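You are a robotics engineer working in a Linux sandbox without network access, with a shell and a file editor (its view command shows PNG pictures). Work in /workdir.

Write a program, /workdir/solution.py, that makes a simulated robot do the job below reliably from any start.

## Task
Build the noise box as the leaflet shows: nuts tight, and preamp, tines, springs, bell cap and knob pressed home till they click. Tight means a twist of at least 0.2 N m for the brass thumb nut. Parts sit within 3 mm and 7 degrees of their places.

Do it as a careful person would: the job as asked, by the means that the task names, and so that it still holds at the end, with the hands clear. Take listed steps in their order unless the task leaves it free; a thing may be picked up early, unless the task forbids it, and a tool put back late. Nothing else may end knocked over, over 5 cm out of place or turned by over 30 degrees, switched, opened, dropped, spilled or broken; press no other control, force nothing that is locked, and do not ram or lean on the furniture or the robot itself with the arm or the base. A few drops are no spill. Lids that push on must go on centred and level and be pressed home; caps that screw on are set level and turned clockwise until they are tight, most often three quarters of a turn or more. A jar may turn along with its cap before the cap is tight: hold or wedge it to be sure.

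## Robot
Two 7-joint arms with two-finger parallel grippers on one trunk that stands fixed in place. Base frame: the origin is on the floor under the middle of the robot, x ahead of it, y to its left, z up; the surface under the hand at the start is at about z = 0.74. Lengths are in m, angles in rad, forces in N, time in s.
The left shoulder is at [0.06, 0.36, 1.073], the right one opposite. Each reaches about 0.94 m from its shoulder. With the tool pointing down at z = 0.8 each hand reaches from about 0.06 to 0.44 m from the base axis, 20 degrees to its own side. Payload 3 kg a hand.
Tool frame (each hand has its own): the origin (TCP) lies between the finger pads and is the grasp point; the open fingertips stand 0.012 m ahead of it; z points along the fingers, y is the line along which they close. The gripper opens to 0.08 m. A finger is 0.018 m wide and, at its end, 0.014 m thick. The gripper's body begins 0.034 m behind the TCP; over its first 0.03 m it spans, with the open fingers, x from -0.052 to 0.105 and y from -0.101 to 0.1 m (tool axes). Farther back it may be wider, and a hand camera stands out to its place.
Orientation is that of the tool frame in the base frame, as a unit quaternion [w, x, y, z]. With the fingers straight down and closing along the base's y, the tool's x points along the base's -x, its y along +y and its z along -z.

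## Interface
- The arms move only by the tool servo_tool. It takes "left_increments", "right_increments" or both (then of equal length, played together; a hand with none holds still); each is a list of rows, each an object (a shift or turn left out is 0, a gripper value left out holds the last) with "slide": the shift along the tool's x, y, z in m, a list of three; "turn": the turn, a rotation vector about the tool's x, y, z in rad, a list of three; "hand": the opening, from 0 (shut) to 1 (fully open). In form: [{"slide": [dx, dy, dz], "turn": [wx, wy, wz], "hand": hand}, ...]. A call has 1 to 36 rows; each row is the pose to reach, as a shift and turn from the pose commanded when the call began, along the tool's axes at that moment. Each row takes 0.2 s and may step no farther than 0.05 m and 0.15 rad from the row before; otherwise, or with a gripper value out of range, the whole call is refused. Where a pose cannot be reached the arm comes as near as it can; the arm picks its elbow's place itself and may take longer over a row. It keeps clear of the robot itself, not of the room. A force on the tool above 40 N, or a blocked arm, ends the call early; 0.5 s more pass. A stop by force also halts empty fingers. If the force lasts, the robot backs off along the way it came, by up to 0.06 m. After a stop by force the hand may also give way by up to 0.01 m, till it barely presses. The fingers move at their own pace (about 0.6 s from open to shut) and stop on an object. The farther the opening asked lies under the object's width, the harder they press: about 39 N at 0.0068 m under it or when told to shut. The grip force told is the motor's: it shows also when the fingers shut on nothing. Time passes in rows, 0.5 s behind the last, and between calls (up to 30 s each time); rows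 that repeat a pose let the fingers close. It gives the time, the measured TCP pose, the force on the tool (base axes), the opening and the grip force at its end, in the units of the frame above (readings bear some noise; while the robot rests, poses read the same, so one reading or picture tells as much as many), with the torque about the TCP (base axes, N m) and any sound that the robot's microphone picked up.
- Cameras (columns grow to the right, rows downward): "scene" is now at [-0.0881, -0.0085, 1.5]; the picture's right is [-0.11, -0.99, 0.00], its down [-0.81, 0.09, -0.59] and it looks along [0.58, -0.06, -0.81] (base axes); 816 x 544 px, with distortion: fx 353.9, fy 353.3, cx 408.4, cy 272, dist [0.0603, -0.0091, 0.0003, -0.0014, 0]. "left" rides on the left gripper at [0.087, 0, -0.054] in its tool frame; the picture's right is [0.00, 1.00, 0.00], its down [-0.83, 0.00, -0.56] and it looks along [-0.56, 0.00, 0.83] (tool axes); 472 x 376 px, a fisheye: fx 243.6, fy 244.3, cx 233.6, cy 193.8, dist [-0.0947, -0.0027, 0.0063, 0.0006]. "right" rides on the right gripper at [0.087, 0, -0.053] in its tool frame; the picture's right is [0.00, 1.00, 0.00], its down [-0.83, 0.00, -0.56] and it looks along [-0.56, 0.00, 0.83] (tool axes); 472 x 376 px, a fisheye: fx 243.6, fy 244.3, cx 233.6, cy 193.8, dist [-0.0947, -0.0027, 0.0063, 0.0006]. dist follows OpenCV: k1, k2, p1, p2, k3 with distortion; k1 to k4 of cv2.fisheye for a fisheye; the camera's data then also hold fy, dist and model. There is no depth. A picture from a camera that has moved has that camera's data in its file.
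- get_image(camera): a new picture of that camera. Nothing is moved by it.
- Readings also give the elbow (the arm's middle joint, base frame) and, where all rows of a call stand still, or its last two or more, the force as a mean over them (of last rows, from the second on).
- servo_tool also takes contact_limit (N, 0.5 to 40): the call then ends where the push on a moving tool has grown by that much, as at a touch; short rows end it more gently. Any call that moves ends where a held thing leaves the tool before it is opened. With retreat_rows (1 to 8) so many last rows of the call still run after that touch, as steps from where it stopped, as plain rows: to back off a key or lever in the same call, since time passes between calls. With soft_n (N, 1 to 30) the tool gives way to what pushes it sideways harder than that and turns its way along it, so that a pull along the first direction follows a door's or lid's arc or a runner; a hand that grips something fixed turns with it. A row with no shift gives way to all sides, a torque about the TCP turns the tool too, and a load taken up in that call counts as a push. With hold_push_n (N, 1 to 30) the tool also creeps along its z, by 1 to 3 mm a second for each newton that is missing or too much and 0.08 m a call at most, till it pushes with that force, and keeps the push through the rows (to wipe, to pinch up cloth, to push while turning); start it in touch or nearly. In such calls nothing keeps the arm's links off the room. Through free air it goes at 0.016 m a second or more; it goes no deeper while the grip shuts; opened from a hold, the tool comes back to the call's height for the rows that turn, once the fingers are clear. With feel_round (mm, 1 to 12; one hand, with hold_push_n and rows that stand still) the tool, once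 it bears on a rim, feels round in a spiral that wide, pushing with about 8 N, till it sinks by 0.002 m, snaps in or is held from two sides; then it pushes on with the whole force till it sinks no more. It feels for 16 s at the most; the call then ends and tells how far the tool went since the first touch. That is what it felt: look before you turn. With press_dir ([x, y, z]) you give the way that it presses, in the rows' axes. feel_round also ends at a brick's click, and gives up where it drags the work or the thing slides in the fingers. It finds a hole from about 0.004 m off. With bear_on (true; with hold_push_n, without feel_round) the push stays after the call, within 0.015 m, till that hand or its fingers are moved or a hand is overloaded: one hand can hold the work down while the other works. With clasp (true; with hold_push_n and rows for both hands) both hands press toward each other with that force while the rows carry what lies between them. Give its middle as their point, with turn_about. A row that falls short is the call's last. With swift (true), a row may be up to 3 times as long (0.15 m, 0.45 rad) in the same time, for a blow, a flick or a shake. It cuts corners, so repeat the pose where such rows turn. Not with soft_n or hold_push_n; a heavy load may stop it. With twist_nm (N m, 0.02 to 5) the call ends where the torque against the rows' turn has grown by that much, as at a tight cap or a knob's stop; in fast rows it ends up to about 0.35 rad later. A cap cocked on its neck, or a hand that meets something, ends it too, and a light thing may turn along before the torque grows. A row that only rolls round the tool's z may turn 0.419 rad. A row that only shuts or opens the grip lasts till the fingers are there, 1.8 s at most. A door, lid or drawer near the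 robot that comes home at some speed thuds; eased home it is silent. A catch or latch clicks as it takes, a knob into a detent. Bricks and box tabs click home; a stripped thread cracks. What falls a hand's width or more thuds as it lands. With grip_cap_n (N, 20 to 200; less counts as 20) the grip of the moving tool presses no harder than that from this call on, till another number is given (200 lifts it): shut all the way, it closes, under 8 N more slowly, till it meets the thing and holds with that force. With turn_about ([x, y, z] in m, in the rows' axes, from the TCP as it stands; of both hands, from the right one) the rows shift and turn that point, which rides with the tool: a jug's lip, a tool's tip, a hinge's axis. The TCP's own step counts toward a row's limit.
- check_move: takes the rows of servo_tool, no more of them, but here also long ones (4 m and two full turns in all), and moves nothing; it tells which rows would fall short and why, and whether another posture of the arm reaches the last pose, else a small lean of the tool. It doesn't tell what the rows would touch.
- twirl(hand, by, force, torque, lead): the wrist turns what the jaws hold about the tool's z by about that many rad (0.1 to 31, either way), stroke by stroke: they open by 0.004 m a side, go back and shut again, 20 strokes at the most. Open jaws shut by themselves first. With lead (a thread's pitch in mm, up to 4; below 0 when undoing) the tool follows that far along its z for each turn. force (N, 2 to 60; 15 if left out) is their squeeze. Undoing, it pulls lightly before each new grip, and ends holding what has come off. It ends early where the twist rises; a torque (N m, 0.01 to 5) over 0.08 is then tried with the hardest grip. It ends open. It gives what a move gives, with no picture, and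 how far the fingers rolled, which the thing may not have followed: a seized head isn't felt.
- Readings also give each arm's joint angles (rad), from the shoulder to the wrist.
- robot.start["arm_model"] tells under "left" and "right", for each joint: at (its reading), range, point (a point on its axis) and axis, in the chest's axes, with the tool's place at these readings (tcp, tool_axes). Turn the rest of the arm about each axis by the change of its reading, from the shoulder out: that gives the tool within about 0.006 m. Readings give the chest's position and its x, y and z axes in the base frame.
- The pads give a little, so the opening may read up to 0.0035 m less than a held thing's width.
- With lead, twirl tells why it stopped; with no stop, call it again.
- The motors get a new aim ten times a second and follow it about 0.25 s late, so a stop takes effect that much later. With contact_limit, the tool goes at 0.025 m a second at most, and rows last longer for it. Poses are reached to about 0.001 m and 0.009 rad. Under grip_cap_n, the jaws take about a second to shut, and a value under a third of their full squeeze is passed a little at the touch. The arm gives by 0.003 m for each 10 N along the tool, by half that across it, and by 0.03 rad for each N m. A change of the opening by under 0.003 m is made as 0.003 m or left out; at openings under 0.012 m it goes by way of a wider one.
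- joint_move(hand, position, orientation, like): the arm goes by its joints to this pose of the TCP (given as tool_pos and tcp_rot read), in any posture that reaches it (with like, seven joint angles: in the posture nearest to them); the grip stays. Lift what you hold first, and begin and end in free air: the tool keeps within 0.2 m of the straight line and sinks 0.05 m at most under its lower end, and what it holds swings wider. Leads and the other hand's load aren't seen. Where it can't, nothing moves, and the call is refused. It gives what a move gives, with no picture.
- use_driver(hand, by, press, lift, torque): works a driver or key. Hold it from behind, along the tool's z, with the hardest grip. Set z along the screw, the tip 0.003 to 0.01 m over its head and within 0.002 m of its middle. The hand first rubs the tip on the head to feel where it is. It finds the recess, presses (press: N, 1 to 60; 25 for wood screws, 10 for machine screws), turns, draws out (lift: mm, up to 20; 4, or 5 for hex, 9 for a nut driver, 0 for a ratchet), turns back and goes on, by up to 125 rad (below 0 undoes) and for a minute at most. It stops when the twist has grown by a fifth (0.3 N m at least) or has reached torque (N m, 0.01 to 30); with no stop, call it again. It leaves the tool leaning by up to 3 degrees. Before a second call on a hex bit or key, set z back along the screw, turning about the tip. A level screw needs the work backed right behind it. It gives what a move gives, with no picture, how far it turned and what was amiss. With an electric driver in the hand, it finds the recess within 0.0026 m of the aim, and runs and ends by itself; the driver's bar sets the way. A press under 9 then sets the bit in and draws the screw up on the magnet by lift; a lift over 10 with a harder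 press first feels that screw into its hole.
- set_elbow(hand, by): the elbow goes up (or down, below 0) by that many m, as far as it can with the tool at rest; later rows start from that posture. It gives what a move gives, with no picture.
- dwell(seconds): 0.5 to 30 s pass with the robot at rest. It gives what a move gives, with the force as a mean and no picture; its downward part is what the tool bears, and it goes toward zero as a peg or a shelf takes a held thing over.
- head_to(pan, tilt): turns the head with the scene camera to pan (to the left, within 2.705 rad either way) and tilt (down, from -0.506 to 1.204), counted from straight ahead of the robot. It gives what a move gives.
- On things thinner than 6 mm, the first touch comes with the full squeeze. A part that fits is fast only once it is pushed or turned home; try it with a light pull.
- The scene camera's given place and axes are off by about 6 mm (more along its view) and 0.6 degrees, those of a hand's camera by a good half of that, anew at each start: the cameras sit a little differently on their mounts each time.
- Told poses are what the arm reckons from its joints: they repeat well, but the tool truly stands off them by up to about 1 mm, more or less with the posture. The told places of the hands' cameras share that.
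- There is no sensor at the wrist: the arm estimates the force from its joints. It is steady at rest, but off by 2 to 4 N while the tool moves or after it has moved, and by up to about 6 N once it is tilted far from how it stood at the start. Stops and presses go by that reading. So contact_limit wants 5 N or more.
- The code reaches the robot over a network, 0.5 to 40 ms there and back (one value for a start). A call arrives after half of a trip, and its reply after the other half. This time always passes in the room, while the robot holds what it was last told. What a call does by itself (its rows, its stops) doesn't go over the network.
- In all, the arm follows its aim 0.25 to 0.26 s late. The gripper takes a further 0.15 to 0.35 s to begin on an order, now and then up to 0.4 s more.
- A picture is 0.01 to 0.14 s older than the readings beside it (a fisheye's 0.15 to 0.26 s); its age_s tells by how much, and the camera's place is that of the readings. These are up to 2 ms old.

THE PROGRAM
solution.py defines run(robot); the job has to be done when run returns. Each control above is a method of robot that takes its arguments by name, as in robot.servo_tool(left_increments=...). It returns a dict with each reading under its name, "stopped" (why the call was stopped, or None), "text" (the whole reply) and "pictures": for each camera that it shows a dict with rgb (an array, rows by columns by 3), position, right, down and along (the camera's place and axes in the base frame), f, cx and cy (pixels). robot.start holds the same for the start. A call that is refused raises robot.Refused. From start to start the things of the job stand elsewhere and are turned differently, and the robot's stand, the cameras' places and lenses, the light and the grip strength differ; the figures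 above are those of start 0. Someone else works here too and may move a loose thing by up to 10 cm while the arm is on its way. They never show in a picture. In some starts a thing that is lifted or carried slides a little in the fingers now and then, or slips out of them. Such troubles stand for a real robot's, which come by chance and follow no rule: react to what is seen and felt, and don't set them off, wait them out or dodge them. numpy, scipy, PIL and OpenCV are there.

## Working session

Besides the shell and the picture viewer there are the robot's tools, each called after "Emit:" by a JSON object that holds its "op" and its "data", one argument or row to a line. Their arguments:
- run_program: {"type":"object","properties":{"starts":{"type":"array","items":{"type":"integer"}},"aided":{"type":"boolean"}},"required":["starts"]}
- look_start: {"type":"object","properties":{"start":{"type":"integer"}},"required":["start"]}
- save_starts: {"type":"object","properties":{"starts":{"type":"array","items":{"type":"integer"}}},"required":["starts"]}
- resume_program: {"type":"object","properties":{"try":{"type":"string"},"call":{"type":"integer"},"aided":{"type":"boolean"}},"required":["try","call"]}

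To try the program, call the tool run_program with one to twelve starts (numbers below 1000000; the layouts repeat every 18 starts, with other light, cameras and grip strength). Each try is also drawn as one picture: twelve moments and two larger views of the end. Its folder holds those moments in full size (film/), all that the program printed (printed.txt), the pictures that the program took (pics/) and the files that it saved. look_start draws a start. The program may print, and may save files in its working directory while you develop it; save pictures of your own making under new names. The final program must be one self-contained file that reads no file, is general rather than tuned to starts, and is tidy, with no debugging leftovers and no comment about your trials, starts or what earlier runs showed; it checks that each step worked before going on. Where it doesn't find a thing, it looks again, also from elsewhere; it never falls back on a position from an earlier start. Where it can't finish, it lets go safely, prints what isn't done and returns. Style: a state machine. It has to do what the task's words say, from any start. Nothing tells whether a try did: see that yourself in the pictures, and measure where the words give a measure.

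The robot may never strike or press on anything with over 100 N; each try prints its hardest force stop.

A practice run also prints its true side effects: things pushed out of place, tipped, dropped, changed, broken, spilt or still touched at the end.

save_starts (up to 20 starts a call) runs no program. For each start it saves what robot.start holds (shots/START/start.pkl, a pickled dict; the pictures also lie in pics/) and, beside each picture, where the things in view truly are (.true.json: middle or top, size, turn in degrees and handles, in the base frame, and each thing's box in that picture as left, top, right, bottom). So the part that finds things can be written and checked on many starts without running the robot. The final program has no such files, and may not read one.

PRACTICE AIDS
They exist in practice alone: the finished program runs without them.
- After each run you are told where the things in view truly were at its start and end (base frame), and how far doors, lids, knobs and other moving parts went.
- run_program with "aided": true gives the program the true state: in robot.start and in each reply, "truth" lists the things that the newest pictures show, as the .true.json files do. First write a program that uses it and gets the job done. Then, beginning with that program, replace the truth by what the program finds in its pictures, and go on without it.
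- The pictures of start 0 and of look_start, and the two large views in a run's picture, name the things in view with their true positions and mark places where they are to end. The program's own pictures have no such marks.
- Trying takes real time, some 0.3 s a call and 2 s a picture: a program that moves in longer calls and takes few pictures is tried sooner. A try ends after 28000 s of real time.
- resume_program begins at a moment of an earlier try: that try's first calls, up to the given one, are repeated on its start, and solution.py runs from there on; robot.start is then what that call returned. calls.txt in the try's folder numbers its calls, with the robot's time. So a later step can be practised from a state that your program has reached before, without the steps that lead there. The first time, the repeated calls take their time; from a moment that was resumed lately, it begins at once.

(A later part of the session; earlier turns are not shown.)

View /workdir/runs/002_start1/pics/000_scene.png

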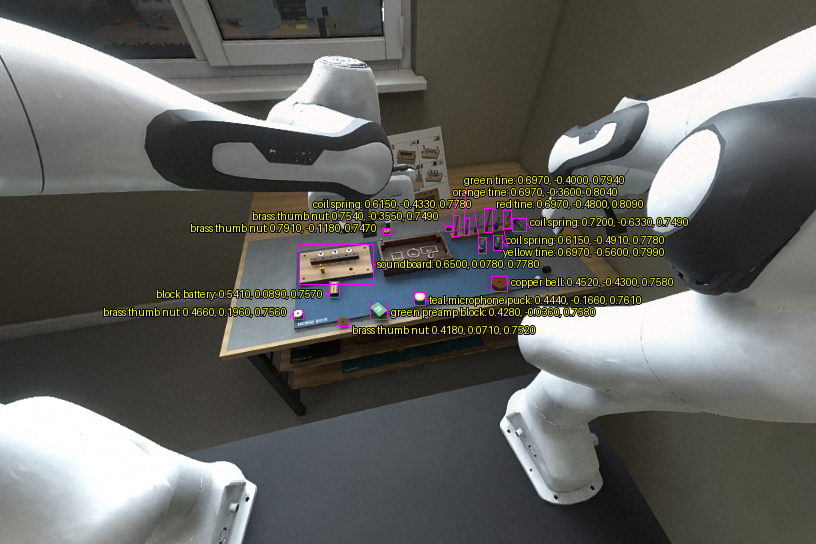

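```bash
cd /workdir; mkdir -p tmp; python3 -c "
import cv2,numpy as np
ims=[cv2.imread(f'shots/{i}/pics/000_scene.png') for i in range(18)]
print([i.shape for i in ims])
for k in range(3):
    g=np.vstack([np.hstack([cv2.resize(ims[k*6+r*2+c][90:400,130:700],None,fx=1.7,fy=1.7,interpolation=cv2.INTER_CUBIC) for c in range(2)]) for r in range(3)])
    cv2.imwrite(f'tmp/sc{k}.png',g)
"; python3 - <<'E'
import json
for i in range(18):
    print('---',i)
    seen={}
    for c in ['scene','left','right']:
        for t in json.load(open(f'/workdir/shots/{i}/pics/000_{c}.true.json'))['things']:
            seen[(t['name'],tuple(t['centre']))]=t
    for k in sorted(seen):
        t=seen[k]; print(t['name'],t['centre'],t['size'],t['yaw'],t['tilt'],t['foot_top_z'],{a:b for a,b in t.items() if a not in('name','centre','size','yaw','tilt','foot_top_z','box')} or '')
E
```

```text
[(544, 816, 3), (544, 816, 3), (544, 816, 3), (544, 816, 3), (544, 816, 3), (544, 816, 3), (544, 816, 3), (544, 816, 3), (544, 816, 3), (544, 816, 3), (544, 816, 3), (544, 816, 3), (544, 816, 3), (544, 816, 3), (544, 816, 3), (544, 816, 3), (544, 816, 3), (544, 816, 3)]
--- 0
block battery [0.318, 0.125, 0.757] [0.05, 0.026, 0.017] -5.0 0 [0.749, 0.766] 
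brass thumb nut [0.285, -0.204, 0.756] [0.025, 0.025, 0.014] -92.0 0 [0.749, 0.763] 
brass thumb nut [0.289, -0.411, 0.756] [0.025, 0.025, 0.014] 64.0 0 [0.749, 0.763] 
brass thumb nut [0.312, -0.364, 0.756] [0.025, 0.025, 0.014] -102.0 0 [0.749, 0.763] 
brass thumb nut [0.622, -0.058, 0.747] [0.025, 0.025, 0.014] 118.0 0 [0.74, 0.754] 
coil spring [0.465, -0.441, 0.778] [0.02, 0.02, 0.059] -89.0 0 [0.749, 0.808] 
coil spring [0.465, -0.383, 0.778] [0.02, 0.02, 0.059] -89.0 0 [0.749, 0.808] 
coil spring [0.633, -0.252, 0.75] [0.02, 0.02, 0.059] 131.0 92 [0.739, 0.76] 
copper bell [0.376, -0.413, 0.758] [0.048, 0.048, 0.018] 14.0 0 [0.749, 0.767] 
green preamp block [0.28, -0.034, 0.758] [0.03, 0.044, 0.019] 116.0 0 [0.749, 0.768] 
green tine [0.547, -0.35, 0.794] [0.015, 0.015, 0.085] -94.0 0 [0.752, 0.837] 
orange tine [0.547, -0.31, 0.804] [0.015, 0.015, 0.105] -92.0 0 [0.752, 0.857] 
red tine [0.547, -0.43, 0.809] [0.015, 0.015, 0.115] -95.0 0 [0.752, 0.867] 
soundboard [0.526, 0.152, 0.776] [0.236, 0.136, 0.043] 161.0 3 [0.749, 0.803] 
teal microphone puck [0.29, 0.179, 0.761] [0.036, 0.036, 0.024] 25.0 0 [0.749, 0.773] 
yellow tine [0.547, -0.51, 0.799] [0.015, 0.015, 0.095] -89.0 0 [0.752, 0.847] 
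--- 1
block battery [0.541, 0.089, 0.757] [0.05, 0.026, 0.017] -6.0 0 [0.749, 0.766] 
brass thumb nut [0.418, 0.071, 0.752] [0.025, 0.025, 0.014] -163.0 52 [0.736, 0.767] 
brass thumb nut [0.466, 0.196, 0.756] [0.025, 0.025, 0.014] 162.0 0 [0.749, 0.763] 
brass thumb nut [0.754, -0.355, 0.749] [0.025, 0.025, 0.014] -159.0 19 [0.737, 0.761] 
brass thumb nut [0.791, -0.118, 0.747] [0.025, 0.025, 0.014] 35.0 0 [0.74, 0.754] 
coil spring [0.615, -0.491, 0.778] [0.02, 0.02, 0.059] -89.0 0 [0.749, 0.808] 
coil spring [0.615, -0.433, 0.778] [0.02, 0.02, 0.059] -89.0 0 [0.749, 0.808] 
coil spring [0.72, -0.633, 0.749] [0.02, 0.02, 0.059] 101.0 92 [0.736, 0.762] 
copper bell [0.452, -0.43, 0.758] [0.048, 0.048, 0.018] -37.0 0 [0.749, 0.767] 
green preamp block [0.428, -0.036, 0.758] [0.03, 0.044, 0.019] -59.0 0 [0.749, 0.768] 
green tine [0.697, -0.4, 0.794] [0.015, 0.015, 0.085] -94.0 0 [0.752, 0.837] 
orange tine [0.697, -0.36, 0.804] [0.015, 0.015, 0.105] -92.0 0 [0.752, 0.857] 
red tine [0.697, -0.48, 0.809] [0.015, 0.015, 0.115] -95.0 0 [0.752, 0.867] 
soundboard [0.65, 0.078, 0.778] [0.236, 0.136, 0.043] -91.0 0 [0.757, 0.8] 
teal microphone puck [0.444, -0.166, 0.761] [0.036, 0.036, 0.024] 106.0 0 [0.749, 0.773] 
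yellow tine [0.697, -0.56, 0.799] [0.015, 0.015, 0.095] -89.0 0 [0.752, 0.847] 
--- 2
block battery [0.468, 0.294, 0.757] [0.05, 0.026, 0.017] -30.0 0 [0.749, 0.766] 
brass thumb nut [0.363, -0.158, 0.752] [0.025, 0.025, 0.014] 89.0 90 [0.737, 0.767] 
brass thumb nut [0.382, -0.017, 0.756] [0.025, 0.025, 0.014] 86.0 0 [0.749, 0.763] 
brass thumb nut [0.454, -0.394, 0.756] [0.025, 0.025, 0.014] -12.0 0 [0.749, 0.763] 
brass thumb nut [0.728, -0.257, 0.747] [0.025, 0.025, 0.014] 146.0 0 [0.74, 0.754] 
coil spring [0.565, -0.391, 0.778] [0.02, 0.02, 0.059] -89.0 0 [0.749, 0.808] 
coil spring [0.565, -0.333, 0.778] [0.02, 0.02, 0.059] -89.0 0 [0.749, 0.808] 
coil spring [0.656, -0.522, 0.749] [0.02, 0.02, 0.059] -106.0 92 [0.736, 0.762] 
copper bell [0.389, -0.288, 0.758] [0.048, 0.048, 0.018] -121.0 0 [0.749, 0.767] 
green preamp block [0.396, -0.094, 0.758] [0.03, 0.044, 0.019] 30.0 0 [0.749, 0.768] 
green tine [0.647, -0.3, 0.794] [0.015, 0.015, 0.085] -94.0 0 [0.752, 0.837] 
orange tine [0.647, -0.26, 0.804] [0.015, 0.015, 0.105] -92.0 0 [0.752, 0.857] 
red tine [0.647, -0.38, 0.809] [0.015, 0.015, 0.115] -95.0 0 [0.752, 0.867] 
soundboard [0.612, 0.232, 0.778] [0.236, 0.136, 0.043] 107.0 0 [0.757, 0.8] 
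teal microphone puck [0.4, 0.088, 0.761] [0.036, 0.036, 0.024] -93.0 0 [0.749, 0.773] 
yellow tine [0.647, -0.46, 0.799] [0.015, 0.015, 0.095] -89.0 0 [0.752, 0.847] 
--- 3
block battery [0.433, 0.202, 0.757] [0.05, 0.026, 0.017] -171.0 0 [0.749, 0.766] 
brass thumb nut [0.364, -0.234, 0.749] [0.025, 0.025, 0.014] 43.0 17 [0.737, 0.761] 
brass thumb nut [0.366, -0.309, 0.749] [0.025, 0.025, 0.014] -20.0 19 [0.737, 0.761] 
brass thumb nut [0.366, -0.078, 0.751] [0.025, 0.025, 0.014] 150.0 43 [0.735, 0.766] 
brass thumb nut [0.461, -0.332, 0.756] [0.025, 0.025, 0.014] -22.0 0 [0.749, 0.763] 
coil spring [0.474, -0.525, 0.759] [0.02, 0.02, 0.059] -24.0 92 [0.748, 0.769] 
coil spring [0.565, -0.441, 0.778] [0.02, 0.02, 0.059] -89.0 0 [0.749, 0.808] 
coil spring [0.565, -0.383, 0.778] [0.02, 0.02, 0.059] -89.0 0 [0.749, 0.808] 
copper bell [0.73, -0.214, 0.749] [0.048, 0.048, 0.018] 41.0 0 [0.74, 0.758] 
green preamp block [0.382, 0.045, 0.758] [0.03, 0.044, 0.019] 83.0 0 [0.749, 0.768] 
green tine [0.647, -0.35, 0.794] [0.015, 0.015, 0.085] -94.0 0 [0.752, 0.837] 
orange tine [0.647, -0.31, 0.804] [0.015, 0.015, 0.105] -92.0 0 [0.752, 0.857] 
red tine [0.647, -0.43, 0.809] [0.015, 0.015, 0.115] -95.0 0 [0.752, 0.867] 
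soundboard [0.635, 0.201, 0.778] [0.236, 0.136, 0.043] -117.0 3 [0.749, 0.808] 
teal microphone puck [0.446, 0.256, 0.761] [0.036, 0.036, 0.024] -173.0 0 [0.749, 0.773] 
yellow tine [0.647, -0.51, 0.799] [0.015, 0.015, 0.095] -89.0 0 [0.752, 0.847] 
--- 4
block battery [0.495, 0.092, 0.757] [0.05, 0.026, 0.017] 176.0 0 [0.749, 0.766] 
brass thumb nut [0.492, -0.257, 0.756] [0.025, 0.025, 0.014] -157.0 0 [0.749, 0.763] 
brass thumb nut [0.583, 0.063, 0.756] [0.025, 0.025, 0.014] 67.0 0 [0.749, 0.763] 
brass thumb nut [0.813, -0.424, 0.747] [0.025, 0.025, 0.014] 162.0 0 [0.74, 0.754] 
brass thumb nut [0.815, -0.237, 0.747] [0.025, 0.025, 0.014] -176.0 0 [0.74, 0.754] 
coil spring [0.442, -0.497, 0.749] [0.02, 0.02, 0.059] 75.0 94 [0.734, 0.764] 
coil spring [0.665, -0.491, 0.778] [0.02, 0.02, 0.059] -89.0 0 [0.749, 0.808] 
coil spring [0.665, -0.433, 0.778] [0.02, 0.02, 0.059] -89.0 0 [0.749, 0.808] 
copper bell [0.516, -0.55, 0.758] [0.048, 0.048, 0.018] 137.0 0 [0.749, 0.767] 
green preamp block [0.57, 0.174, 0.758] [0.03, 0.044, 0.019] 113.0 0 [0.749, 0.768] 
green tine [0.747, -0.4, 0.794] [0.015, 0.015, 0.085] -94.0 0 [0.752, 0.837] 
orange tine [0.747, -0.36, 0.804] [0.015, 0.015, 0.105] -92.0 0 [0.752, 0.857] 
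red tine [0.747, -0.48, 0.809] [0.015, 0.015, 0.115] -95.0 0 [0.752, 0.867] 
soundboard [0.7, 0.078, 0.778] [0.236, 0.136, 0.043] -91.0 0 [0.757, 0.8] 
teal microphone puck [0.462, -0.092, 0.757] [0.036, 0.036, 0.024] 180.0 20 [0.739, 0.774] 
yellow tine [0.747, -0.56, 0.799] [0.015, 0.015, 0.095] -89.0 0 [0.752, 0.847] 
--- 5
block battery [0.314, 0.241, 0.757] [0.05, 0.026, 0.017] 67.0 0 [0.749, 0.766] 
brass thumb nut [0.25, -0.325, 0.747] [0.025, 0.025, 0.014] 150.0 0 [0.74, 0.754] 
brass thumb nut [0.265, -0.117, 0.749] [0.025, 0.025, 0.014] 23.0 18 [0.737, 0.761] 
brass thumb nut [0.298, -0.379, 0.756] [0.025, 0.025, 0.014] -5.0 0 [0.749, 0.763] 
brass thumb nut [0.441, -0.281, 0.756] [0.025, 0.025, 0.014] 72.0 0 [0.749, 0.763] 
coil spring [0.293, -0.197, 0.759] [0.02, 0.02, 0.059] 17.0 92 [0.748, 0.77] 
coil spring [0.465, -0.391, 0.778] [0.02, 0.02, 0.059] -89.0 0 [0.749, 0.808] 
coil spring [0.465, -0.333, 0.778] [0.02, 0.02, 0.059] -89.0 0 [0.749, 0.808] 
copper bell [0.293, -0.467, 0.758] [0.048, 0.048, 0.018] 130.0 0 [0.749, 0.767] 
green preamp block [0.27, -0.036, 0.757] [0.03, 0.044, 0.019] -62.0 20 [0.739, 0.775] 
green tine [0.547, -0.3, 0.794] [0.015, 0.015, 0.085] -94.0 0 [0.752, 0.837] 
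orange tine [0.547, -0.26, 0.804] [0.015, 0.015, 0.105] -92.0 0 [0.752, 0.857] 
red tine [0.547, -0.38, 0.809] [0.015, 0.015, 0.115] -95.0 0 [0.752, 0.867] 
soundboard [0.483, 0.266, 0.778] [0.236, 0.136, 0.043] 67.0 7 [0.74, 0.817] 
teal microphone puck [0.253, 0.199, 0.752] [0.036, 0.036, 0.024] 91.0 0 [0.74, 0.764] 
yellow tine [0.547, -0.46, 0.799] [0.015, 0.015, 0.095] -89.0 0 [0.752, 0.847] 
--- 6
block battery [0.314, 0.015, 0.754] [0.05, 0.026, 0.017] 80.0 40 [0.739, 0.769] 
brass thumb nut [0.327, -0.089, 0.756] [0.025, 0.025, 0.014] 104.0 0 [0.749, 0.763] 
brass thumb nut [0.354, -0.316, 0.756] [0.025, 0.025, 0.014] 45.0 0 [0.749, 0.763] 
brass thumb nut [0.495, -0.284, 0.756] [0.025, 0.025, 0.014] 137.0 0 [0.749, 0.763] 
brass thumb nut [0.712, 0.028, 0.747] [0.025, 0.025, 0.014] 128.0 0 [0.74, 0.754] 
coil spring [0.515, -0.391, 0.778] [0.02, 0.02, 0.059] -89.0 0 [0.749, 0.808] 
coil spring [0.515, -0.333, 0.778] [0.02, 0.02, 0.059] -89.0 0 [0.749, 0.808] 
coil spring [0.659, -0.034, 0.755] [0.02, 0.02, 0.059] 37.0 103 [0.739, 0.772] 
copper bell [0.426, -0.427, 0.758] [0.048, 0.048, 0.018] -109.0 0 [0.749, 0.767] 
green preamp block [0.358, 0.225, 0.758] [0.03, 0.044, 0.019] -17.0 0 [0.749, 0.768] 
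green tine [0.597, -0.3, 0.794] [0.015, 0.015, 0.085] -94.0 0 [0.752, 0.837] 
orange tine [0.597, -0.26, 0.804] [0.015, 0.015, 0.105] -92.0 0 [0.752, 0.857] 
red tine [0.597, -0.38, 0.809] [0.015, 0.015, 0.115] -95.0 0 [0.752, 0.867] 
soundboard [0.6, 0.229, 0.777] [0.236, 0.136, 0.043] 14.0 5 [0.749, 0.804] 
teal microphone puck [0.349, 0.128, 0.761] [0.036, 0.036, 0.024] 127.0 0 [0.749, 0.773] 
yellow tine [0.597, -0.46, 0.799] [0.015, 0.015, 0.095] -89.0 0 [0.752, 0.847] 
--- 7
block battery [0.395, 0.032, 0.757] [0.05, 0.026, 0.017] 16.0 0 [0.749, 0.766] 
brass thumb nut [0.35, -0.036, 0.747] [0.025, 0.025, 0.014] 12.0 0 [0.74, 0.754] 
brass thumb nut [0.363, 0.159, 0.749] [0.025, 0.025, 0.014] -121.0 16 [0.737, 0.76] 
brass thumb nut [0.378, 0.099, 0.756] [0.025, 0.025, 0.014] -34.0 0 [0.749, 0.763] 
brass thumb nut [0.416, -0.035, 0.756] [0.025, 0.025, 0.014] 51.0 0 [0.749, 0.763] 
coil spring [0.565, -0.391, 0.778] [0.02, 0.02, 0.059] -89.0 0 [0.749, 0.808] 
coil spring [0.565, -0.333, 0.778] [0.02, 0.02, 0.059] -89.0 0 [0.749, 0.808] 
coil spring [0.69, -0.505, 0.749] [0.02, 0.02, 0.059] -79.0 92 [0.736, 0.762] 
copper bell [0.471, -0.51, 0.754] [0.048, 0.048, 0.018] 51.0 12 [0.738, 0.77] 
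green preamp block [0.433, 0.291, 0.758] [0.03, 0.044, 0.019] 8.0 0 [0.749, 0.768] 
green tine [0.647, -0.3, 0.794] [0.015, 0.015, 0.085] -94.0 0 [0.752, 0.837] 
orange tine [0.647, -0.26, 0.804] [0.015, 0.015, 0.105] -92.0 0 [0.752, 0.857] 
red tine [0.647, -0.38, 0.809] [0.015, 0.015, 0.115] -95.0 0 [0.752, 0.867] 
soundboard [0.625, 0.252, 0.778] [0.236, 0.136, 0.043] -152.0 4 [0.749, 0.808] 
teal microphone puck [0.355, 0.261, 0.752] [0.036, 0.036, 0.024] -28.0 0 [0.74, 0.764] 
yellow tine [0.647, -0.46, 0.799] [0.015, 0.015, 0.095] -89.0 0 [0.752, 0.847] 
--- 8
block battery [0.412, 0.3, 0.757] [0.05, 0.026, 0.017] -145.0 0 [0.749, 0.766] 
brass thumb nut [0.349, -0.035, 0.747] [0.025, 0.025, 0.014] 158.0 0 [0.74, 0.754] 
brass thumb nut [0.353, 0.082, 0.747] [0.025, 0.025, 0.014] -99.0 0 [0.74, 0.754] 
brass thumb nut [0.39, -0.131, 0.756] [0.025, 0.025, 0.014] 92.0 0 [0.749, 0.763] 
brass thumb nut [0.704, -0.181, 0.749] [0.025, 0.025, 0.014] 42.0 19 [0.737, 0.761] 
coil spring [0.565, -0.391, 0.778] [0.02, 0.02, 0.059] -89.0 0 [0.749, 0.808] 
coil spring [0.565, -0.333, 0.778] [0.02, 0.02, 0.059] -89.0 0 [0.749, 0.808] 
coil spring [0.758, -0.15, 0.749] [0.02, 0.02, 0.059] 159.0 92 [0.736, 0.762] 
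copper bell [0.408, -0.294, 0.758] [0.048, 0.048, 0.018] 96.0 0 [0.749, 0.767] 
green preamp block [0.394, 0.156, 0.758] [0.03, 0.044, 0.019] 16.0 0 [0.749, 0.768] 
green tine [0.647, -0.3, 0.794] [0.015, 0.015, 0.085] -94.0 0 [0.752, 0.837] 
orange tine [0.647, -0.26, 0.804] [0.015, 0.015, 0.105] -92.0 0 [0.752, 0.857] 
red tine [0.647, -0.38, 0.809] [0.015, 0.015, 0.115] -95.0 0 [0.752, 0.867] 
soundboard [0.6, 0.178, 0.778] [0.236, 0.136, 0.043] -91.0 0 [0.757, 0.8] 
teal microphone puck [0.361, -0.22, 0.757] [0.036, 0.036, 0.024] 171.0 19 [0.739, 0.775] 
yellow tine [0.647, -0.46, 0.799] [0.015, 0.015, 0.095] -89.0 0 [0.752, 0.847] 
--- 9
block battery [0.518, 0.223, 0.757] [0.05, 0.026, 0.017] 98.0 0 [0.749, 0.766] 
brass thumb nut [0.407, 0.055, 0.747] [0.025, 0.025, 0.014] -89.0 0 [0.74, 0.754] 
brass thumb nut [0.408, 0.214, 0.747] [0.025, 0.025, 0.014] -2.0 0 [0.74, 0.754] 
brass thumb nut [0.411, -0.224, 0.752] [0.025, 0.025, 0.014] -93.0 90 [0.734, 0.77] 
brass thumb nut [0.437, 0.127, 0.756] [0.025, 0.025, 0.014] -38.0 0 [0.749, 0.763] 
coil spring [0.615, -0.391, 0.778] [0.02, 0.02, 0.059] -89.0 0 [0.749, 0.808] 
coil spring [0.615, -0.333, 0.778] [0.02, 0.02, 0.059] -89.0 0 [0.749, 0.808] 
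coil spring [0.778, -0.501, 0.75] [0.02, 0.02, 0.059] 74.0 92 [0.739, 0.76] 
copper bell [0.417, -0.005, 0.756] [0.048, 0.048, 0.018] 145.0 18 [0.737, 0.774] 
green preamp block [0.412, 0.265, 0.755] [0.03, 0.044, 0.019] -124.0 15 [0.74, 0.771] 
green tine [0.697, -0.3, 0.794] [0.015, 0.015, 0.085] -94.0 0 [0.752, 0.837] 
orange tine [0.697, -0.26, 0.804] [0.015, 0.015, 0.105] -92.0 0 [0.752, 0.857] 
red tine [0.697, -0.38, 0.809] [0.015, 0.015, 0.115] -95.0 0 [0.752, 0.867] 
soundboard [0.682, 0.251, 0.778] [0.236, 0.136, 0.043] 155.0 4 [0.748, 0.808] 
teal microphone puck [0.501, 0.286, 0.761] [0.036, 0.036, 0.024] -164.0 0 [0.749, 0.773] 
yellow tine [0.697, -0.46, 0.799] [0.015, 0.015, 0.095] -89.0 0 [0.752, 0.847] 
--- 10
block battery [0.418, -0.105, 0.756] [0.05, 0.026, 0.017] -28.0 17 [0.74, 0.772] 
brass thumb nut [0.408, -0.161, 0.747] [0.025, 0.025, 0.014] -96.0 0 [0.74, 0.754] 
brass thumb nut [0.414, -0.293, 0.749] [0.025, 0.025, 0.014] -55.0 16 [0.737, 0.76] 
brass thumb nut [0.431, -0.03, 0.756] [0.025, 0.025, 0.014] 174.0 0 [0.749, 0.763] 
brass thumb nut [0.493, -0.053, 0.756] [0.025, 0.025, 0.014] -91.0 0 [0.749, 0.763] 
coil spring [0.615, -0.441, 0.778] [0.02, 0.02, 0.059] -89.0 0 [0.749, 0.808] 
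coil spring [0.615, -0.383, 0.778] [0.02, 0.02, 0.059] -89.0 0 [0.749, 0.808] 
coil spring [0.789, -0.074, 0.749] [0.02, 0.02, 0.059] -38.0 92 [0.736, 0.762] 
copper bell [0.418, -0.407, 0.756] [0.048, 0.048, 0.018] 122.0 19 [0.737, 0.776] 
green preamp block [0.409, 0.151, 0.755] [0.03, 0.044, 0.019] 104.0 14 [0.74, 0.77] 
green tine [0.697, -0.35, 0.794] [0.015, 0.015, 0.085] -94.0 0 [0.752, 0.837] 
orange tine [0.697, -0.31, 0.804] [0.015, 0.015, 0.105] -92.0 0 [0.752, 0.857] 
red tine [0.697, -0.43, 0.809] [0.015, 0.015, 0.115] -95.0 0 [0.752, 0.867] 
soundboard [0.679, 0.206, 0.778] [0.236, 0.136, 0.043] 67.0 0 [0.757, 0.8] 
teal microphone puck [0.437, -0.221, 0.761] [0.036, 0.036, 0.024] -41.0 0 [0.749, 0.773] 
yellow tine [0.697, -0.51, 0.799] [0.015, 0.015, 0.095] -89.0 0 [0.752, 0.847] 
--- 11
block battery [0.54, 0.177, 0.757] [0.05, 0.026, 0.017] 164.0 0 [0.749, 0.766] 
brass thumb nut [0.456, 0.083, 0.747] [0.025, 0.025, 0.014] -36.0 0 [0.74, 0.754] 
brass thumb nut [0.468, -0.315, 0.751] [0.025, 0.025, 0.014] 120.0 49 [0.733, 0.769] 
brass thumb nut [0.496, -0.018, 0.756] [0.025, 0.025, 0.014] 24.0 0 [0.749, 0.763] 
brass thumb nut [0.824, -0.19, 0.747] [0.025, 0.025, 0.014] 98.0 0 [0.74, 0.754] 
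coil spring [0.482, -0.461, 0.758] [0.02, 0.02, 0.059] 57.0 93 [0.744, 0.772] 
coil spring [0.665, -0.391, 0.778] [0.02, 0.02, 0.059] -89.0 0 [0.749, 0.808] 
coil spring [0.665, -0.333, 0.778] [0.02, 0.02, 0.059] -89.0 0 [0.749, 0.808] 
copper bell [0.586, -0.499, 0.756] [0.048, 0.048, 0.018] -147.0 17 [0.737, 0.774] 
green preamp block [0.521, 0.297, 0.758] [0.03, 0.044, 0.019] -9.0 0 [0.749, 0.768] 
green tine [0.747, -0.3, 0.794] [0.015, 0.015, 0.085] -94.0 0 [0.752, 0.837] 
orange tine [0.747, -0.26, 0.804] [0.015, 0.015, 0.105] -92.0 0 [0.752, 0.857] 
red tine [0.747, -0.38, 0.809] [0.015, 0.015, 0.115] -95.0 0 [0.752, 0.867] 
soundboard [0.732, 0.223, 0.778] [0.236, 0.136, 0.043] 93.0 0 [0.757, 0.8] 
teal microphone puck [0.459, 0.204, 0.756] [0.036, 0.036, 0.024] 153.0 18 [0.738, 0.775] 
yellow tine [0.747, -0.46, 0.799] [0.015, 0.015, 0.095] -89.0 0 [0.752, 0.847] 
--- 12
block battery [0.326, 0.156, 0.757] [0.05, 0.026, 0.017] -133.0 0 [0.749, 0.766] 
brass thumb nut [0.3, -0.347, 0.747] [0.025, 0.025, 0.014] -173.0 0 [0.74, 0.754] 
brass thumb nut [0.316, -0.474, 0.75] [0.025, 0.025, 0.014] -72.0 42 [0.735, 0.766] 
brass thumb nut [0.329, -0.003, 0.756] [0.025, 0.025, 0.014] -28.0 0 [0.749, 0.763] 
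brass thumb nut [0.473, 0.232, 0.756] [0.025, 0.025, 0.014] 30.0 0 [0.749, 0.763] 
coil spring [0.375, -0.424, 0.759] [0.02, 0.02, 0.059] -143.0 92 [0.748, 0.769] 
coil spring [0.515, -0.441, 0.778] [0.02, 0.02, 0.059] -89.0 0 [0.749, 0.808] 
coil spring [0.515, -0.383, 0.778] [0.02, 0.02, 0.059] -89.0 0 [0.749, 0.808] 
copper bell [0.348, -0.222, 0.758] [0.048, 0.048, 0.018] -30.0 0 [0.749, 0.767] 
green preamp block [0.316, 0.071, 0.756] [0.03, 0.044, 0.019] -26.0 19 [0.739, 0.772] 
green tine [0.597, -0.35, 0.794] [0.015, 0.015, 0.085] -94.0 0 [0.752, 0.837] 
orange tine [0.597, -0.31, 0.804] [0.015, 0.015, 0.105] -92.0 0 [0.752, 0.857] 
red tine [0.597, -0.43, 0.809] [0.015, 0.015, 0.115] -95.0 0 [0.752, 0.867] 
soundboard [0.601, 0.172, 0.777] [0.236, 0.136, 0.043] -92.0 3 [0.749, 0.805] 
teal microphone puck [0.476, 0.092, 0.761] [0.036, 0.036, 0.024] -102.0 0 [0.749, 0.773] 
yellow tine [0.597, -0.51, 0.799] [0.015, 0.015, 0.095] -89.0 0 [0.752, 0.847] 
--- 13
block battery [0.539, 0.201, 0.757] [0.05, 0.026, 0.017] -29.0 0 [0.749, 0.766] 
brass thumb nut [0.398, -0.294, 0.747] [0.025, 0.025, 0.014] 29.0 0 [0.74, 0.754] 
brass thumb nut [0.436, 0.013, 0.756] [0.025, 0.025, 0.014] -76.0 0 [0.749, 0.763] 
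brass thumb nut [0.442, -0.226, 0.756] [0.025, 0.025, 0.014] 31.0 0 [0.749, 0.763] 
brass thumb nut [0.449, 0.132, 0.756] [0.025, 0.025, 0.014] -104.0 0 [0.749, 0.763] 
coil spring [0.614, -0.513, 0.759] [0.02, 0.02, 0.059] 172.0 92 [0.748, 0.769] 
coil spring [0.615, -0.441, 0.778] [0.02, 0.02, 0.059] -89.0 0 [0.749, 0.808] 
coil spring [0.615, -0.383, 0.778] [0.02, 0.02, 0.059] -89.0 0 [0.749, 0.808] 
copper bell [0.41, -0.387, 0.754] [0.048, 0.048, 0.018] -114.0 14 [0.738, 0.771] 
green preamp block [0.539, 0.086, 0.758] [0.03, 0.044, 0.019] -45.0 0 [0.749, 0.768] 
green tine [0.697, -0.35, 0.794] [0.015, 0.015, 0.085] -94.0 0 [0.752, 0.837] 
orange tine [0.697, -0.31, 0.804] [0.015, 0.015, 0.105] -92.0 0 [0.752, 0.857] 
red tine [0.697, -0.43, 0.809] [0.015, 0.015, 0.115] -95.0 0 [0.752, 0.867] 
soundboard [0.65, 0.128, 0.778] [0.236, 0.136, 0.043] -91.0 0 [0.757, 0.8] 
teal microphone puck [0.435, 0.076, 0.761] [0.036, 0.036, 0.024] -122.0 0 [0.749, 0.773] 
yellow tine [0.697, -0.51, 0.799] [0.015, 0.015, 0.095] -89.0 0 [0.752, 0.847] 
--- 14
block battery [0.332, 0.01, 0.757] [0.05, 0.026, 0.017] -174.0 0 [0.749, 0.766] 
brass thumb nut [0.379, 0.153, 0.756] [0.025, 0.025, 0.014] 119.0 0 [0.749, 0.763] 
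brass thumb nut [0.453, -0.356, 0.756] [0.025, 0.025, 0.014] 176.0 0 [0.749, 0.763] 
brass thumb nut [0.677, -0.204, 0.747] [0.025, 0.025, 0.014] -121.0 0 [0.74, 0.754] 
brass thumb nut [0.72, -0.361, 0.747] [0.025, 0.025, 0.014] -63.0 0 [0.74, 0.754] 
coil spring [0.515, -0.391, 0.778] [0.02, 0.02, 0.059] -89.0 0 [0.749, 0.808] 
coil spring [0.515, -0.333, 0.778] [0.02, 0.02, 0.059] -89.0 0 [0.749, 0.808] 
coil spring [0.678, -0.48, 0.749] [0.02, 0.02, 0.059] -76.0 92 [0.736, 0.762] 
copper bell [0.344, -0.369, 0.758] [0.048, 0.048, 0.018] 47.0 0 [0.749, 0.767] 
green preamp block [0.394, 0.245, 0.758] [0.03, 0.044, 0.019] -172.0 0 [0.749, 0.768] 
green tine [0.597, -0.3, 0.794] [0.015, 0.015, 0.085] -94.0 0 [0.752, 0.837] 
orange tine [0.597, -0.26, 0.804] [0.015, 0.015, 0.105] -92.0 0 [0.752, 0.857] 
red tine [0.597, -0.38, 0.809] [0.015, 0.015, 0.115] -95.0 0 [0.752, 0.867] 
soundboard [0.545, 0.247, 0.778] [0.236, 0.136, 0.043] 107.0 3 [0.749, 0.807] 
teal microphone puck [0.396, 0.302, 0.761] [0.036, 0.036, 0.024] -81.0 0 [0.749, 0.773] 
yellow tine [0.597, -0.46, 0.799] [0.015, 0.015, 0.095] -89.0 0 [0.752, 0.847] 
--- 15
block battery [0.426, 0.112, 0.757] [0.05, 0.026, 0.017] -174.0 0 [0.749, 0.766] 
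brass thumb nut [0.263, -0.017, 0.749] [0.025, 0.025, 0.014] 80.0 16 [0.738, 0.759] 
brass thumb nut [0.287, 0.109, 0.756] [0.025, 0.025, 0.014] -76.0 0 [0.749, 0.763] 
brass thumb nut [0.29, -0.337, 0.756] [0.025, 0.025, 0.014] -148.0 0 [0.749, 0.763] 
brass thumb nut [0.396, -0.419, 0.756] [0.025, 0.025, 0.014] -59.0 0 [0.749, 0.763] 
coil spring [0.349, -0.447, 0.759] [0.02, 0.02, 0.059] 120.0 92 [0.748, 0.769] 
coil spring [0.465, -0.441, 0.778] [0.02, 0.02, 0.059] -89.0 0 [0.749, 0.808] 
coil spring [0.465, -0.383, 0.778] [0.02, 0.02, 0.059] -89.0 0 [0.749, 0.808] 
copper bell [0.492, -0.502, 0.758] [0.048, 0.048, 0.018] -63.0 0 [0.749, 0.767] 
green preamp block [0.282, -0.199, 0.758] [0.03, 0.044, 0.019] -137.0 0 [0.749, 0.768] 
green tine [0.547, -0.35, 0.794] [0.015, 0.015, 0.085] -94.0 0 [0.752, 0.837] 
orange tine [0.547, -0.31, 0.804] [0.015, 0.015, 0.105] -92.0 0 [0.752, 0.857] 
red tine [0.547, -0.43, 0.809] [0.015, 0.015, 0.115] -95.0 0 [0.752, 0.867] 
soundboard [0.485, 0.223, 0.777] [0.236, 0.136, 0.043] -179.0 10 [0.744, 0.81] 
teal microphone puck [0.302, -0.278, 0.761] [0.036, 0.036, 0.024] 72.0 0 [0.749, 0.773] 
yellow tine [0.547, -0.51, 0.799] [0.015, 0.015, 0.095] -89.0 0 [0.752, 0.847] 
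--- 16
block battery [0.257, 0.209, 0.753] [0.05, 0.026, 0.017] -71.0 27 [0.739, 0.766] 
brass thumb nut [0.257, 0.094, 0.747] [0.025, 0.025, 0.014] -159.0 0 [0.74, 0.754] 
brass thumb nut [0.309, -0.383, 0.756] [0.025, 0.025, 0.014] 174.0 0 [0.749, 0.763] 
brass thumb nut [0.409, -0.327, 0.756] [0.025, 0.025, 0.014] -16.0 0 [0.749, 0.763] 
brass thumb nut [0.649, -0.031, 0.747] [0.025, 0.025, 0.014] -137.0 0 [0.74, 0.754] 
coil spring [0.465, -0.391, 0.778] [0.02, 0.02, 0.059] -89.0 0 [0.749, 0.808] 
coil spring [0.465, -0.333, 0.778] [0.02, 0.02, 0.059] -89.0 0 [0.749, 0.808] 
coil spring [0.637, 0.042, 0.749] [0.02, 0.02, 0.059] -148.0 91 [0.735, 0.764] 
copper bell [0.258, -0.213, 0.754] [0.048, 0.048, 0.018] 106.0 13 [0.739, 0.77] 
green preamp block [0.378, 0.143, 0.758] [0.03, 0.044, 0.019] -152.0 0 [0.749, 0.768] 
green tine [0.547, -0.3, 0.794] [0.015, 0.015, 0.085] -94.0 0 [0.752, 0.837] 
orange tine [0.547, -0.26, 0.804] [0.015, 0.015, 0.105] -92.0 0 [0.752, 0.857] 
red tine [0.547, -0.38, 0.809] [0.015, 0.015, 0.115] -95.0 0 [0.752, 0.867] 
soundboard [0.517, 0.246, 0.778] [0.236, 0.136, 0.043] 92.0 4 [0.749, 0.807] 
teal microphone puck [0.293, -0.032, 0.761] [0.036, 0.036, 0.024] 152.0 0 [0.749, 0.773] 
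yellow tine [0.547, -0.46, 0.799] [0.015, 0.015, 0.095] -89.0 0 [0.752, 0.847] 
--- 17
block battery [0.542, 0.12, 0.757] [0.05, 0.026, 0.017] 177.0 0 [0.749, 0.766] 
brass thumb nut [0.411, -0.3, 0.747] [0.025, 0.025, 0.014] 57.0 0 [0.74, 0.754] 
brass thumb nut [0.413, 0.156, 0.749] [0.025, 0.025, 0.014] -180.0 16 [0.739, 0.759] 
brass thumb nut [0.417, -0.176, 0.751] [0.025, 0.025, 0.014] 56.0 49 [0.733, 0.769] 
brass thumb nut [0.457, -0.334, 0.756] [0.025, 0.025, 0.014] -76.0 0 [0.749, 0.763] 
coil spring [0.615, -0.391, 0.778] [0.02, 0.02, 0.059] -89.0 0 [0.749, 0.808] 
coil spring [0.615, -0.333, 0.778] [0.02, 0.02, 0.059] -89.0 0 [0.749, 0.808] 
coil spring [0.624, -0.469, 0.758] [0.02, 0.02, 0.059] -79.0 92 [0.747, 0.769] 
copper bell [0.738, -0.539, 0.749] [0.048, 0.048, 0.018] -178.0 0 [0.74, 0.758] 
green preamp block [0.426, 0.207, 0.758] [0.03, 0.044, 0.019] 35.0 0 [0.749, 0.768] 
green tine [0.697, -0.3, 0.794] [0.015, 0.015, 0.085] -94.0 0 [0.752, 0.837] 
orange tine [0.697, -0.26, 0.804] [0.015, 0.015, 0.105] -92.0 0 [0.752, 0.857] 
red tine [0.697, -0.38, 0.809] [0.015, 0.015, 0.115] -95.0 0 [0.752, 0.867] 
soundboard [0.665, 0.278, 0.777] [0.236, 0.136, 0.043] -94.0 7 [0.74, 0.814] 
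teal microphone puck [0.523, 0.274, 0.761] [0.036, 0.036, 0.024] -51.0 0 [0.749, 0.773] 
yellow tine [0.697, -0.46, 0.799] [0.015, 0.015, 0.095] -89.0 0 [0.752, 0.847] 
```

View /workdir/tmp/sc0.png

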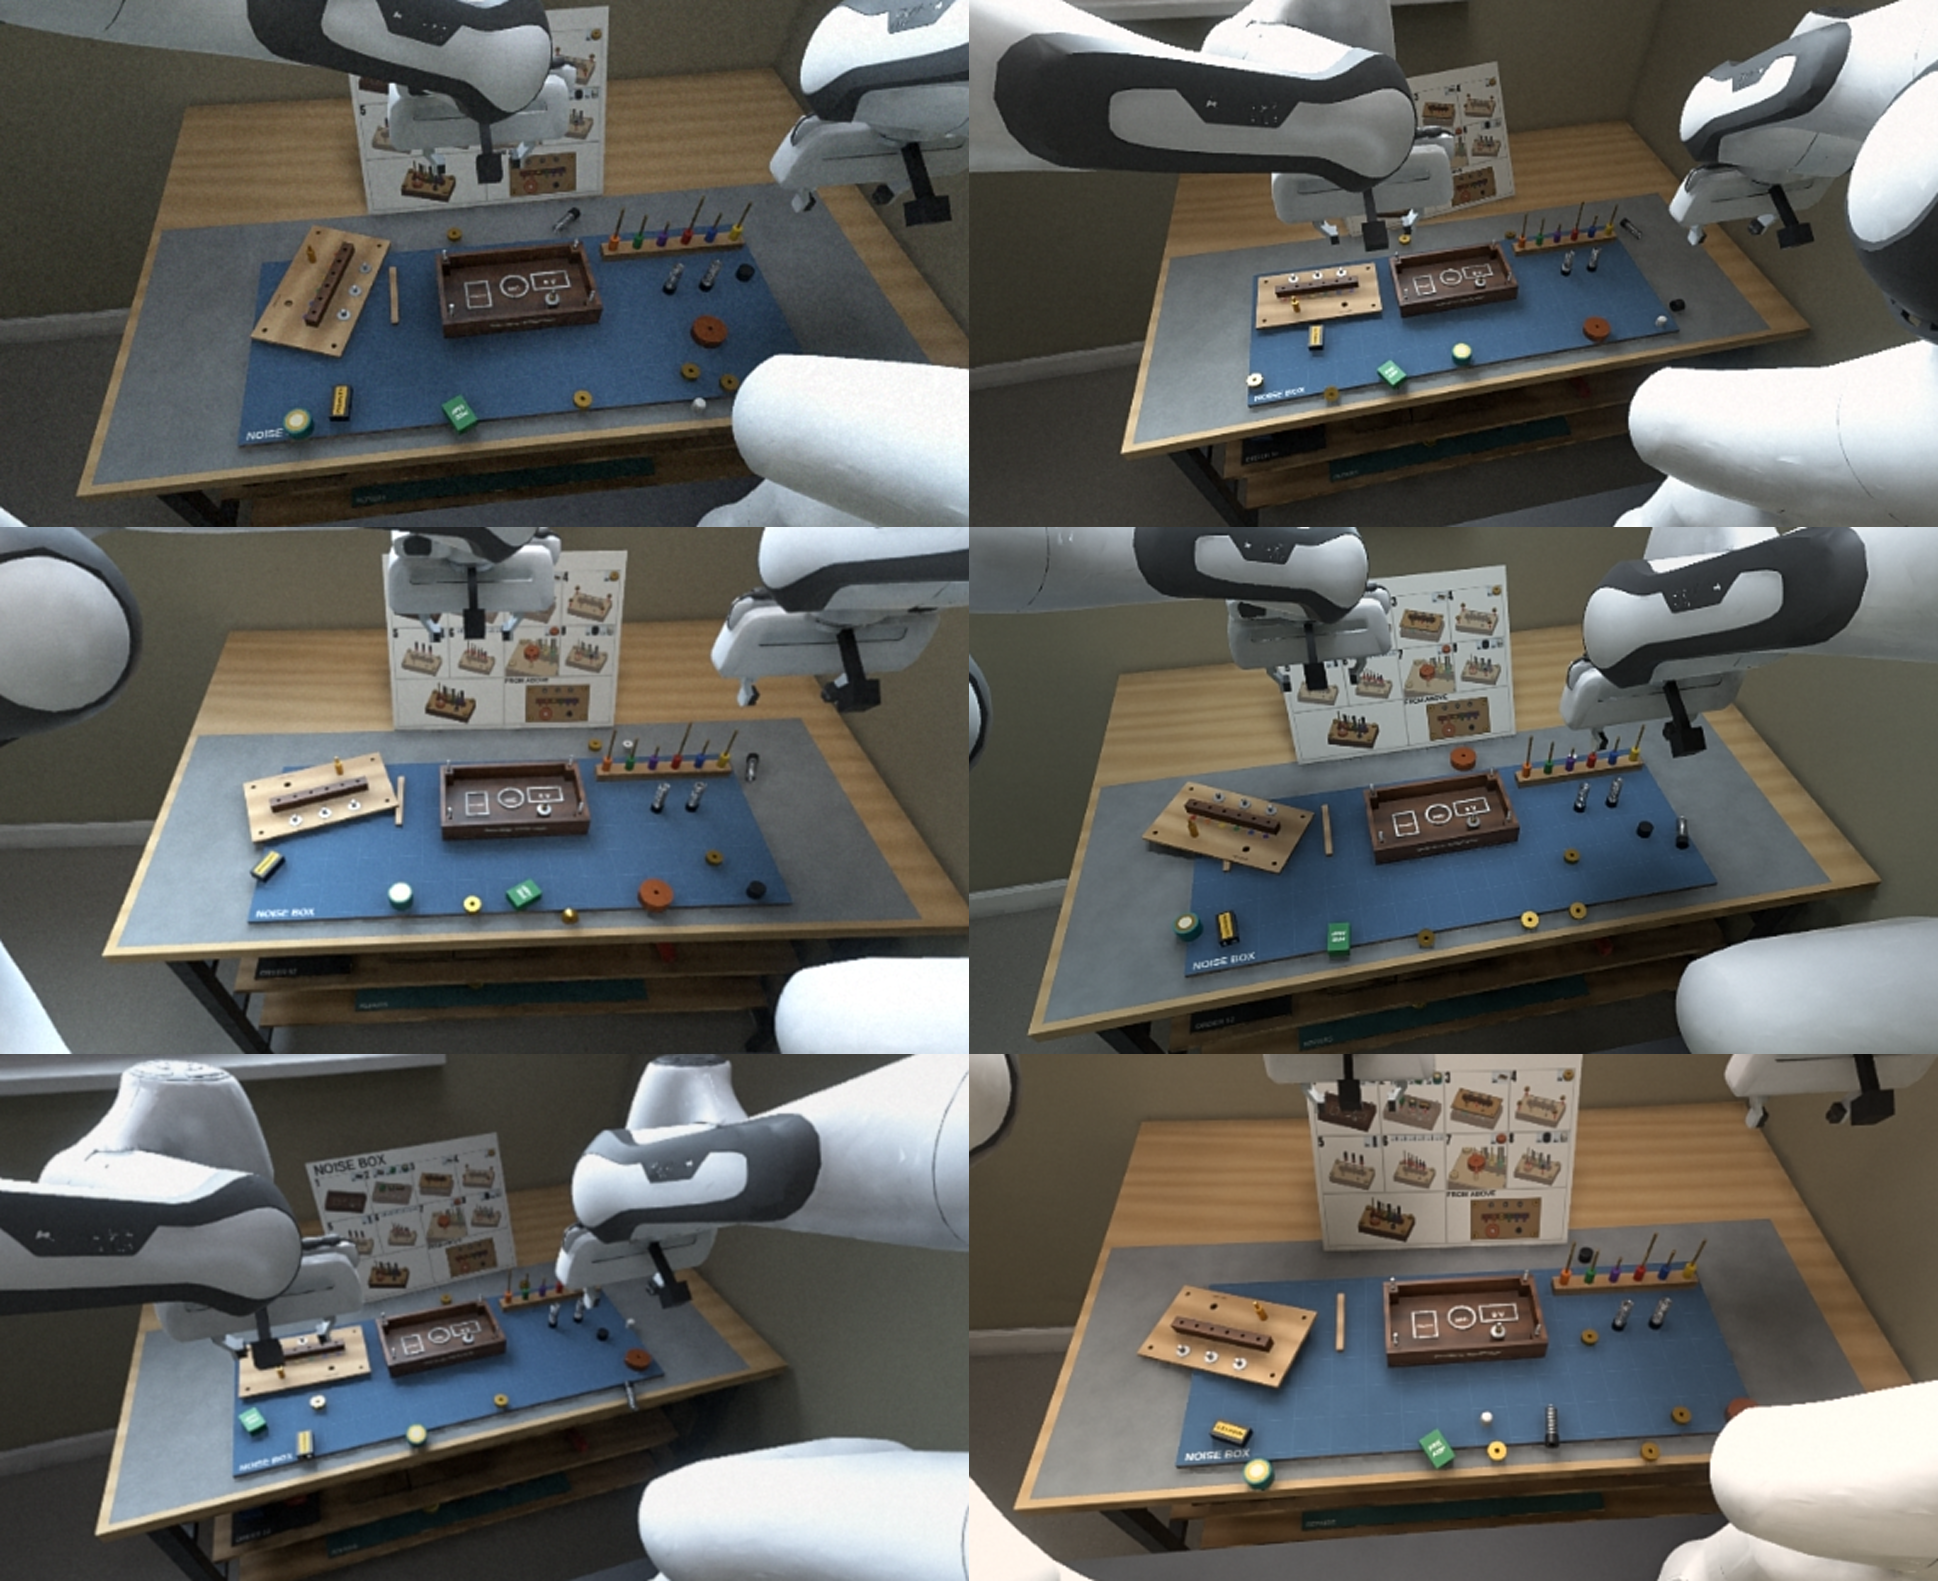

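```bash
mkdir -p /workdir/dev && cd /workdir && cat > dev/base.py <<'E'
import math, pickle, json
import numpy as np
import cv2
from scipy.spatial.transform import Rotation as Rot

def unit(v):
    v=np.asarray(v,float); return v/np.linalg.norm(v)
def quat_mat(q): return Rot.from_quat([q[1],q[2],q[3],q[0]]).as_matrix()
def mat_quat(R):
    x,y,z,w=Rot.from_matrix(R).as_quat(); return [float(w),float(x),float(y),float(z)]
def rotv(v): return Rot.from_rotvec(v).as_matrix()
def Rz(a): return rotv([0,0,a])
def Ry(a): return rotv([0,a,0])
def Rx(a): return rotv([a,0,0])
DOWN=np.diag([-1.,1.,-1.])
class Cam:
    def __init__(s,p):
        s.rgb=p.get('rgb'); s.pos=np.array(p['position'],float)
        R=np.array([p['right'],p['down'],p['along']],float).T
        u,_,vt=np.linalg.svd(R); s.R=u@vt
        s.fx=p['f']; s.fy=p.get('fy',p['f']); s.cx=p['cx']; s.cy=p['cy']; s.dist=np.array(p['dist'],float); s.fish=p['model']=='fisheye'
    def project(s,P):
        P=np.asarray(P,float); c=(P-s.pos)@s.R
        x,y,z=c[...,0],c[...,1],c[...,2]; k=s.dist
        if s.fish:
            r=np.hypot(x,y)+1e-12; t=np.arctan2(r,z); t2=t*t
            d=t*(1+t2*(k[0]+t2*(k[1]+t2*(k[2]+t2*k[3]))))/r
            u,v=x*d,y*d
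        else:
            z=np.maximum(z,1e-3); x,y=x/z,y/z; r2=x*x+y*y; g=1+r2*(k[0]+r2*(k[1]+r2*k[4]))
            u=x*g+2*k[2]*x*y+k[3]*(r2+2*x*x); v=y*g+k[2]*(r2+2*y*y)+2*k[3]*x*y
        return np.stack([u*s.fx+s.cx,v*s.fy+s.cy],-1)
    def rays(s,uv):
        uv=np.asarray(uv,float); u=(uv[...,0]-s.cx)/s.fx; v=(uv[...,1]-s.cy)/s.fy; k=s.dist
        if s.fish:
            d=np.hypot(u,v)+1e-12; t=d.copy()
            for _ in range(12):
                t2=t*t; t=d/(1+t2*(k[0]+t2*(k[1]+t2*(k[2]+t2*k[3]))))
            c=np.stack([np.sin(t)*u/d,np.sin(t)*v/d,np.cos(t)],-1)
        else:
            x,y=u.copy(),v.copy()
            for _ in range(12):
                r2=x*x+y*y; g=1+r2*(k[0]+r2*(k[1]+r2*k[4]))
                x,y=(u-2*k[2]*x*y-k[3]*(r2+2*x*x))/g,(v-k[2]*(r2+2*y*y)-2*k[3]*x*y)/g
            c=np.stack([x,y,np.ones_like(x)],-1); c/=np.linalg.norm(c,axis=-1,keepdims=True)
        return c@s.R.T
    def at_z(s,uv,z):
        d=s.rays(uv); return s.pos+d*((z-s.pos[2])/d[...,2])[...,None]
    def warp(s,origin,du,dv,w,h):
        j,i=np.meshgrid(np.arange(w),np.arange(h))
        P=np.asarray(origin)+j[...,None]*np.asarray(du)+i[...,None]*np.asarray(dv)
        uv=s.project(P).astype(np.float32)
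        return cv2.remap(s.rgb,uv[...,0],uv[...,1],cv2.INTER_CUBIC)
    def top(s,cx,cy,z,hx,hy,res):
        return s.warp([cx+hx,cy+hy,z],[0,-res,0],[-res,0,0],int(2*hy/res),int(2*hx/res))
def load(path):
    p=json.load(open(path.replace('.png','.json'))); p['rgb']=cv2.imread(path)[...,::-1].copy(); return Cam(p)
def save(name,rgb): cv2.imwrite(name,np.ascontiguousarray(rgb[...,::-1]))
E
cat > dev/mv.py <<'E'
class Arm:
    def __init__(s,robot,side):
        s.robot=robot; s.side=side; s.take(robot.start); s.p=s.mp.copy(); s.R=s.mR.copy()
    def take(s,r):
        s.r=r; s.mp=np.array(r[s.side+'_tool_pos']); s.mR=quat_mat(r[s.side+'_tcp_rot'])
    def go(s,p,R=None,hand=None,step=0.045,**kw):
        p=np.array(p,float); R=s.R if R is None else R
        while True:
            dp=s.R.T@(p-s.p); dw=Rot.from_matrix(s.R.T@R).as_rotvec()
            n=max(1,math.ceil(max(np.linalg.norm(dp)/step,np.linalg.norm(dw)/0.14)))
            m=min(n,36)
            rows=[{'slide':list(dp*(i+1)/n),'turn':list(dw*(i+1)/n)} for i in range(m)]
            if hand is not None:
                for r in rows: r['hand']=hand
            r=s.robot.servo_tool(**{s.side+'_increments':rows},**kw)
            s.take(r)
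            s.p=s.p+s.R@dp*m/n; s.R=s.R@rotv(dw*m/n)
            if r['stopped']:
                print('stopped',r['stopped']); s.p=s.mp.copy(); s.R=s.mR.copy(); return r
            if m==n:
                e=np.linalg.norm(s.p-s.mp)
                if e>0.003: print('short',e,r['text'][:300])
                return r
    def cam_at(s,c,R):
        return s.go(np.array(c)-R@np.array([0.087,0,-0.054]),R)
E
python3 - <<'E'
import sys; sys.path.insert(0,'/workdir/dev')
from base import *
c=load('/workdir/shots/0/pics/000_scene.png')
for uv in [(347,215),(485,205)]: print(c.at_z(uv,0.74))
for uv in [(488,94),(335,100)]:
    d=c.rays(uv)
    for x in (0.7,0.75,0.8): print(uv,c.pos+d*(x-c.pos[0])/d[0])
for uv in [(388,236),(478,232),(392,290),(484,282)]: print(c.at_z(uv,0.78))
E
```

```text
[0.68805067 0.09003068 0.74      ]
[ 0.68447941 -0.32988322  0.74      ]
(488, 94) [ 0.7        -0.27945978  1.07251093]
(488, 94) [ 0.75       -0.29665048  1.04538943]
(488, 94) [ 0.8        -0.31384118  1.01826793]
(335, 100) [0.7        0.06721516 1.07915972]
(335, 100) [0.75       0.07201882 1.05246005]
(335, 100) [0.8        0.07682247 1.02576037]
[ 0.55563348 -0.02426303  0.78      ]
[ 0.54293157 -0.26953412  0.78      ]
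[ 0.38054363 -0.02049612  0.78      ]
[ 0.37911416 -0.24711376  0.78      ]
```

```bash
cd /workdir && cat > dev/x1.py <<'E'
def run(robot):
    L=Arm(robot,'left'); Rr=Arm(robot,'right')
    Rr.go([0.35,-0.6,1.05])
    R=Ry(-0.75)@DOWN
    L.cam_at([0.5,-0.12,1.05],R); robot.get_image(camera='left')
    for z,x in ((1.06,0.62),(0.97,0.595),(0.89,0.575)):
        for y in (0.02,-0.07,-0.16,-0.25):
            r=L.cam_at([x,y,z],R); print(z,y,r['left_contact_force'],list(r['pictures']))
            robot.get_image(camera='left')
    L.cam_at([0.45,-0.12,1.05],R)
    L.go([0.4,0.3,1.05],DOWN)
    robot.get_image(camera='scene')
    print(r['text'])
E
cat dev/base.py dev/mv.py dev/x1.py > solution.py
```

```text
(no output)
```

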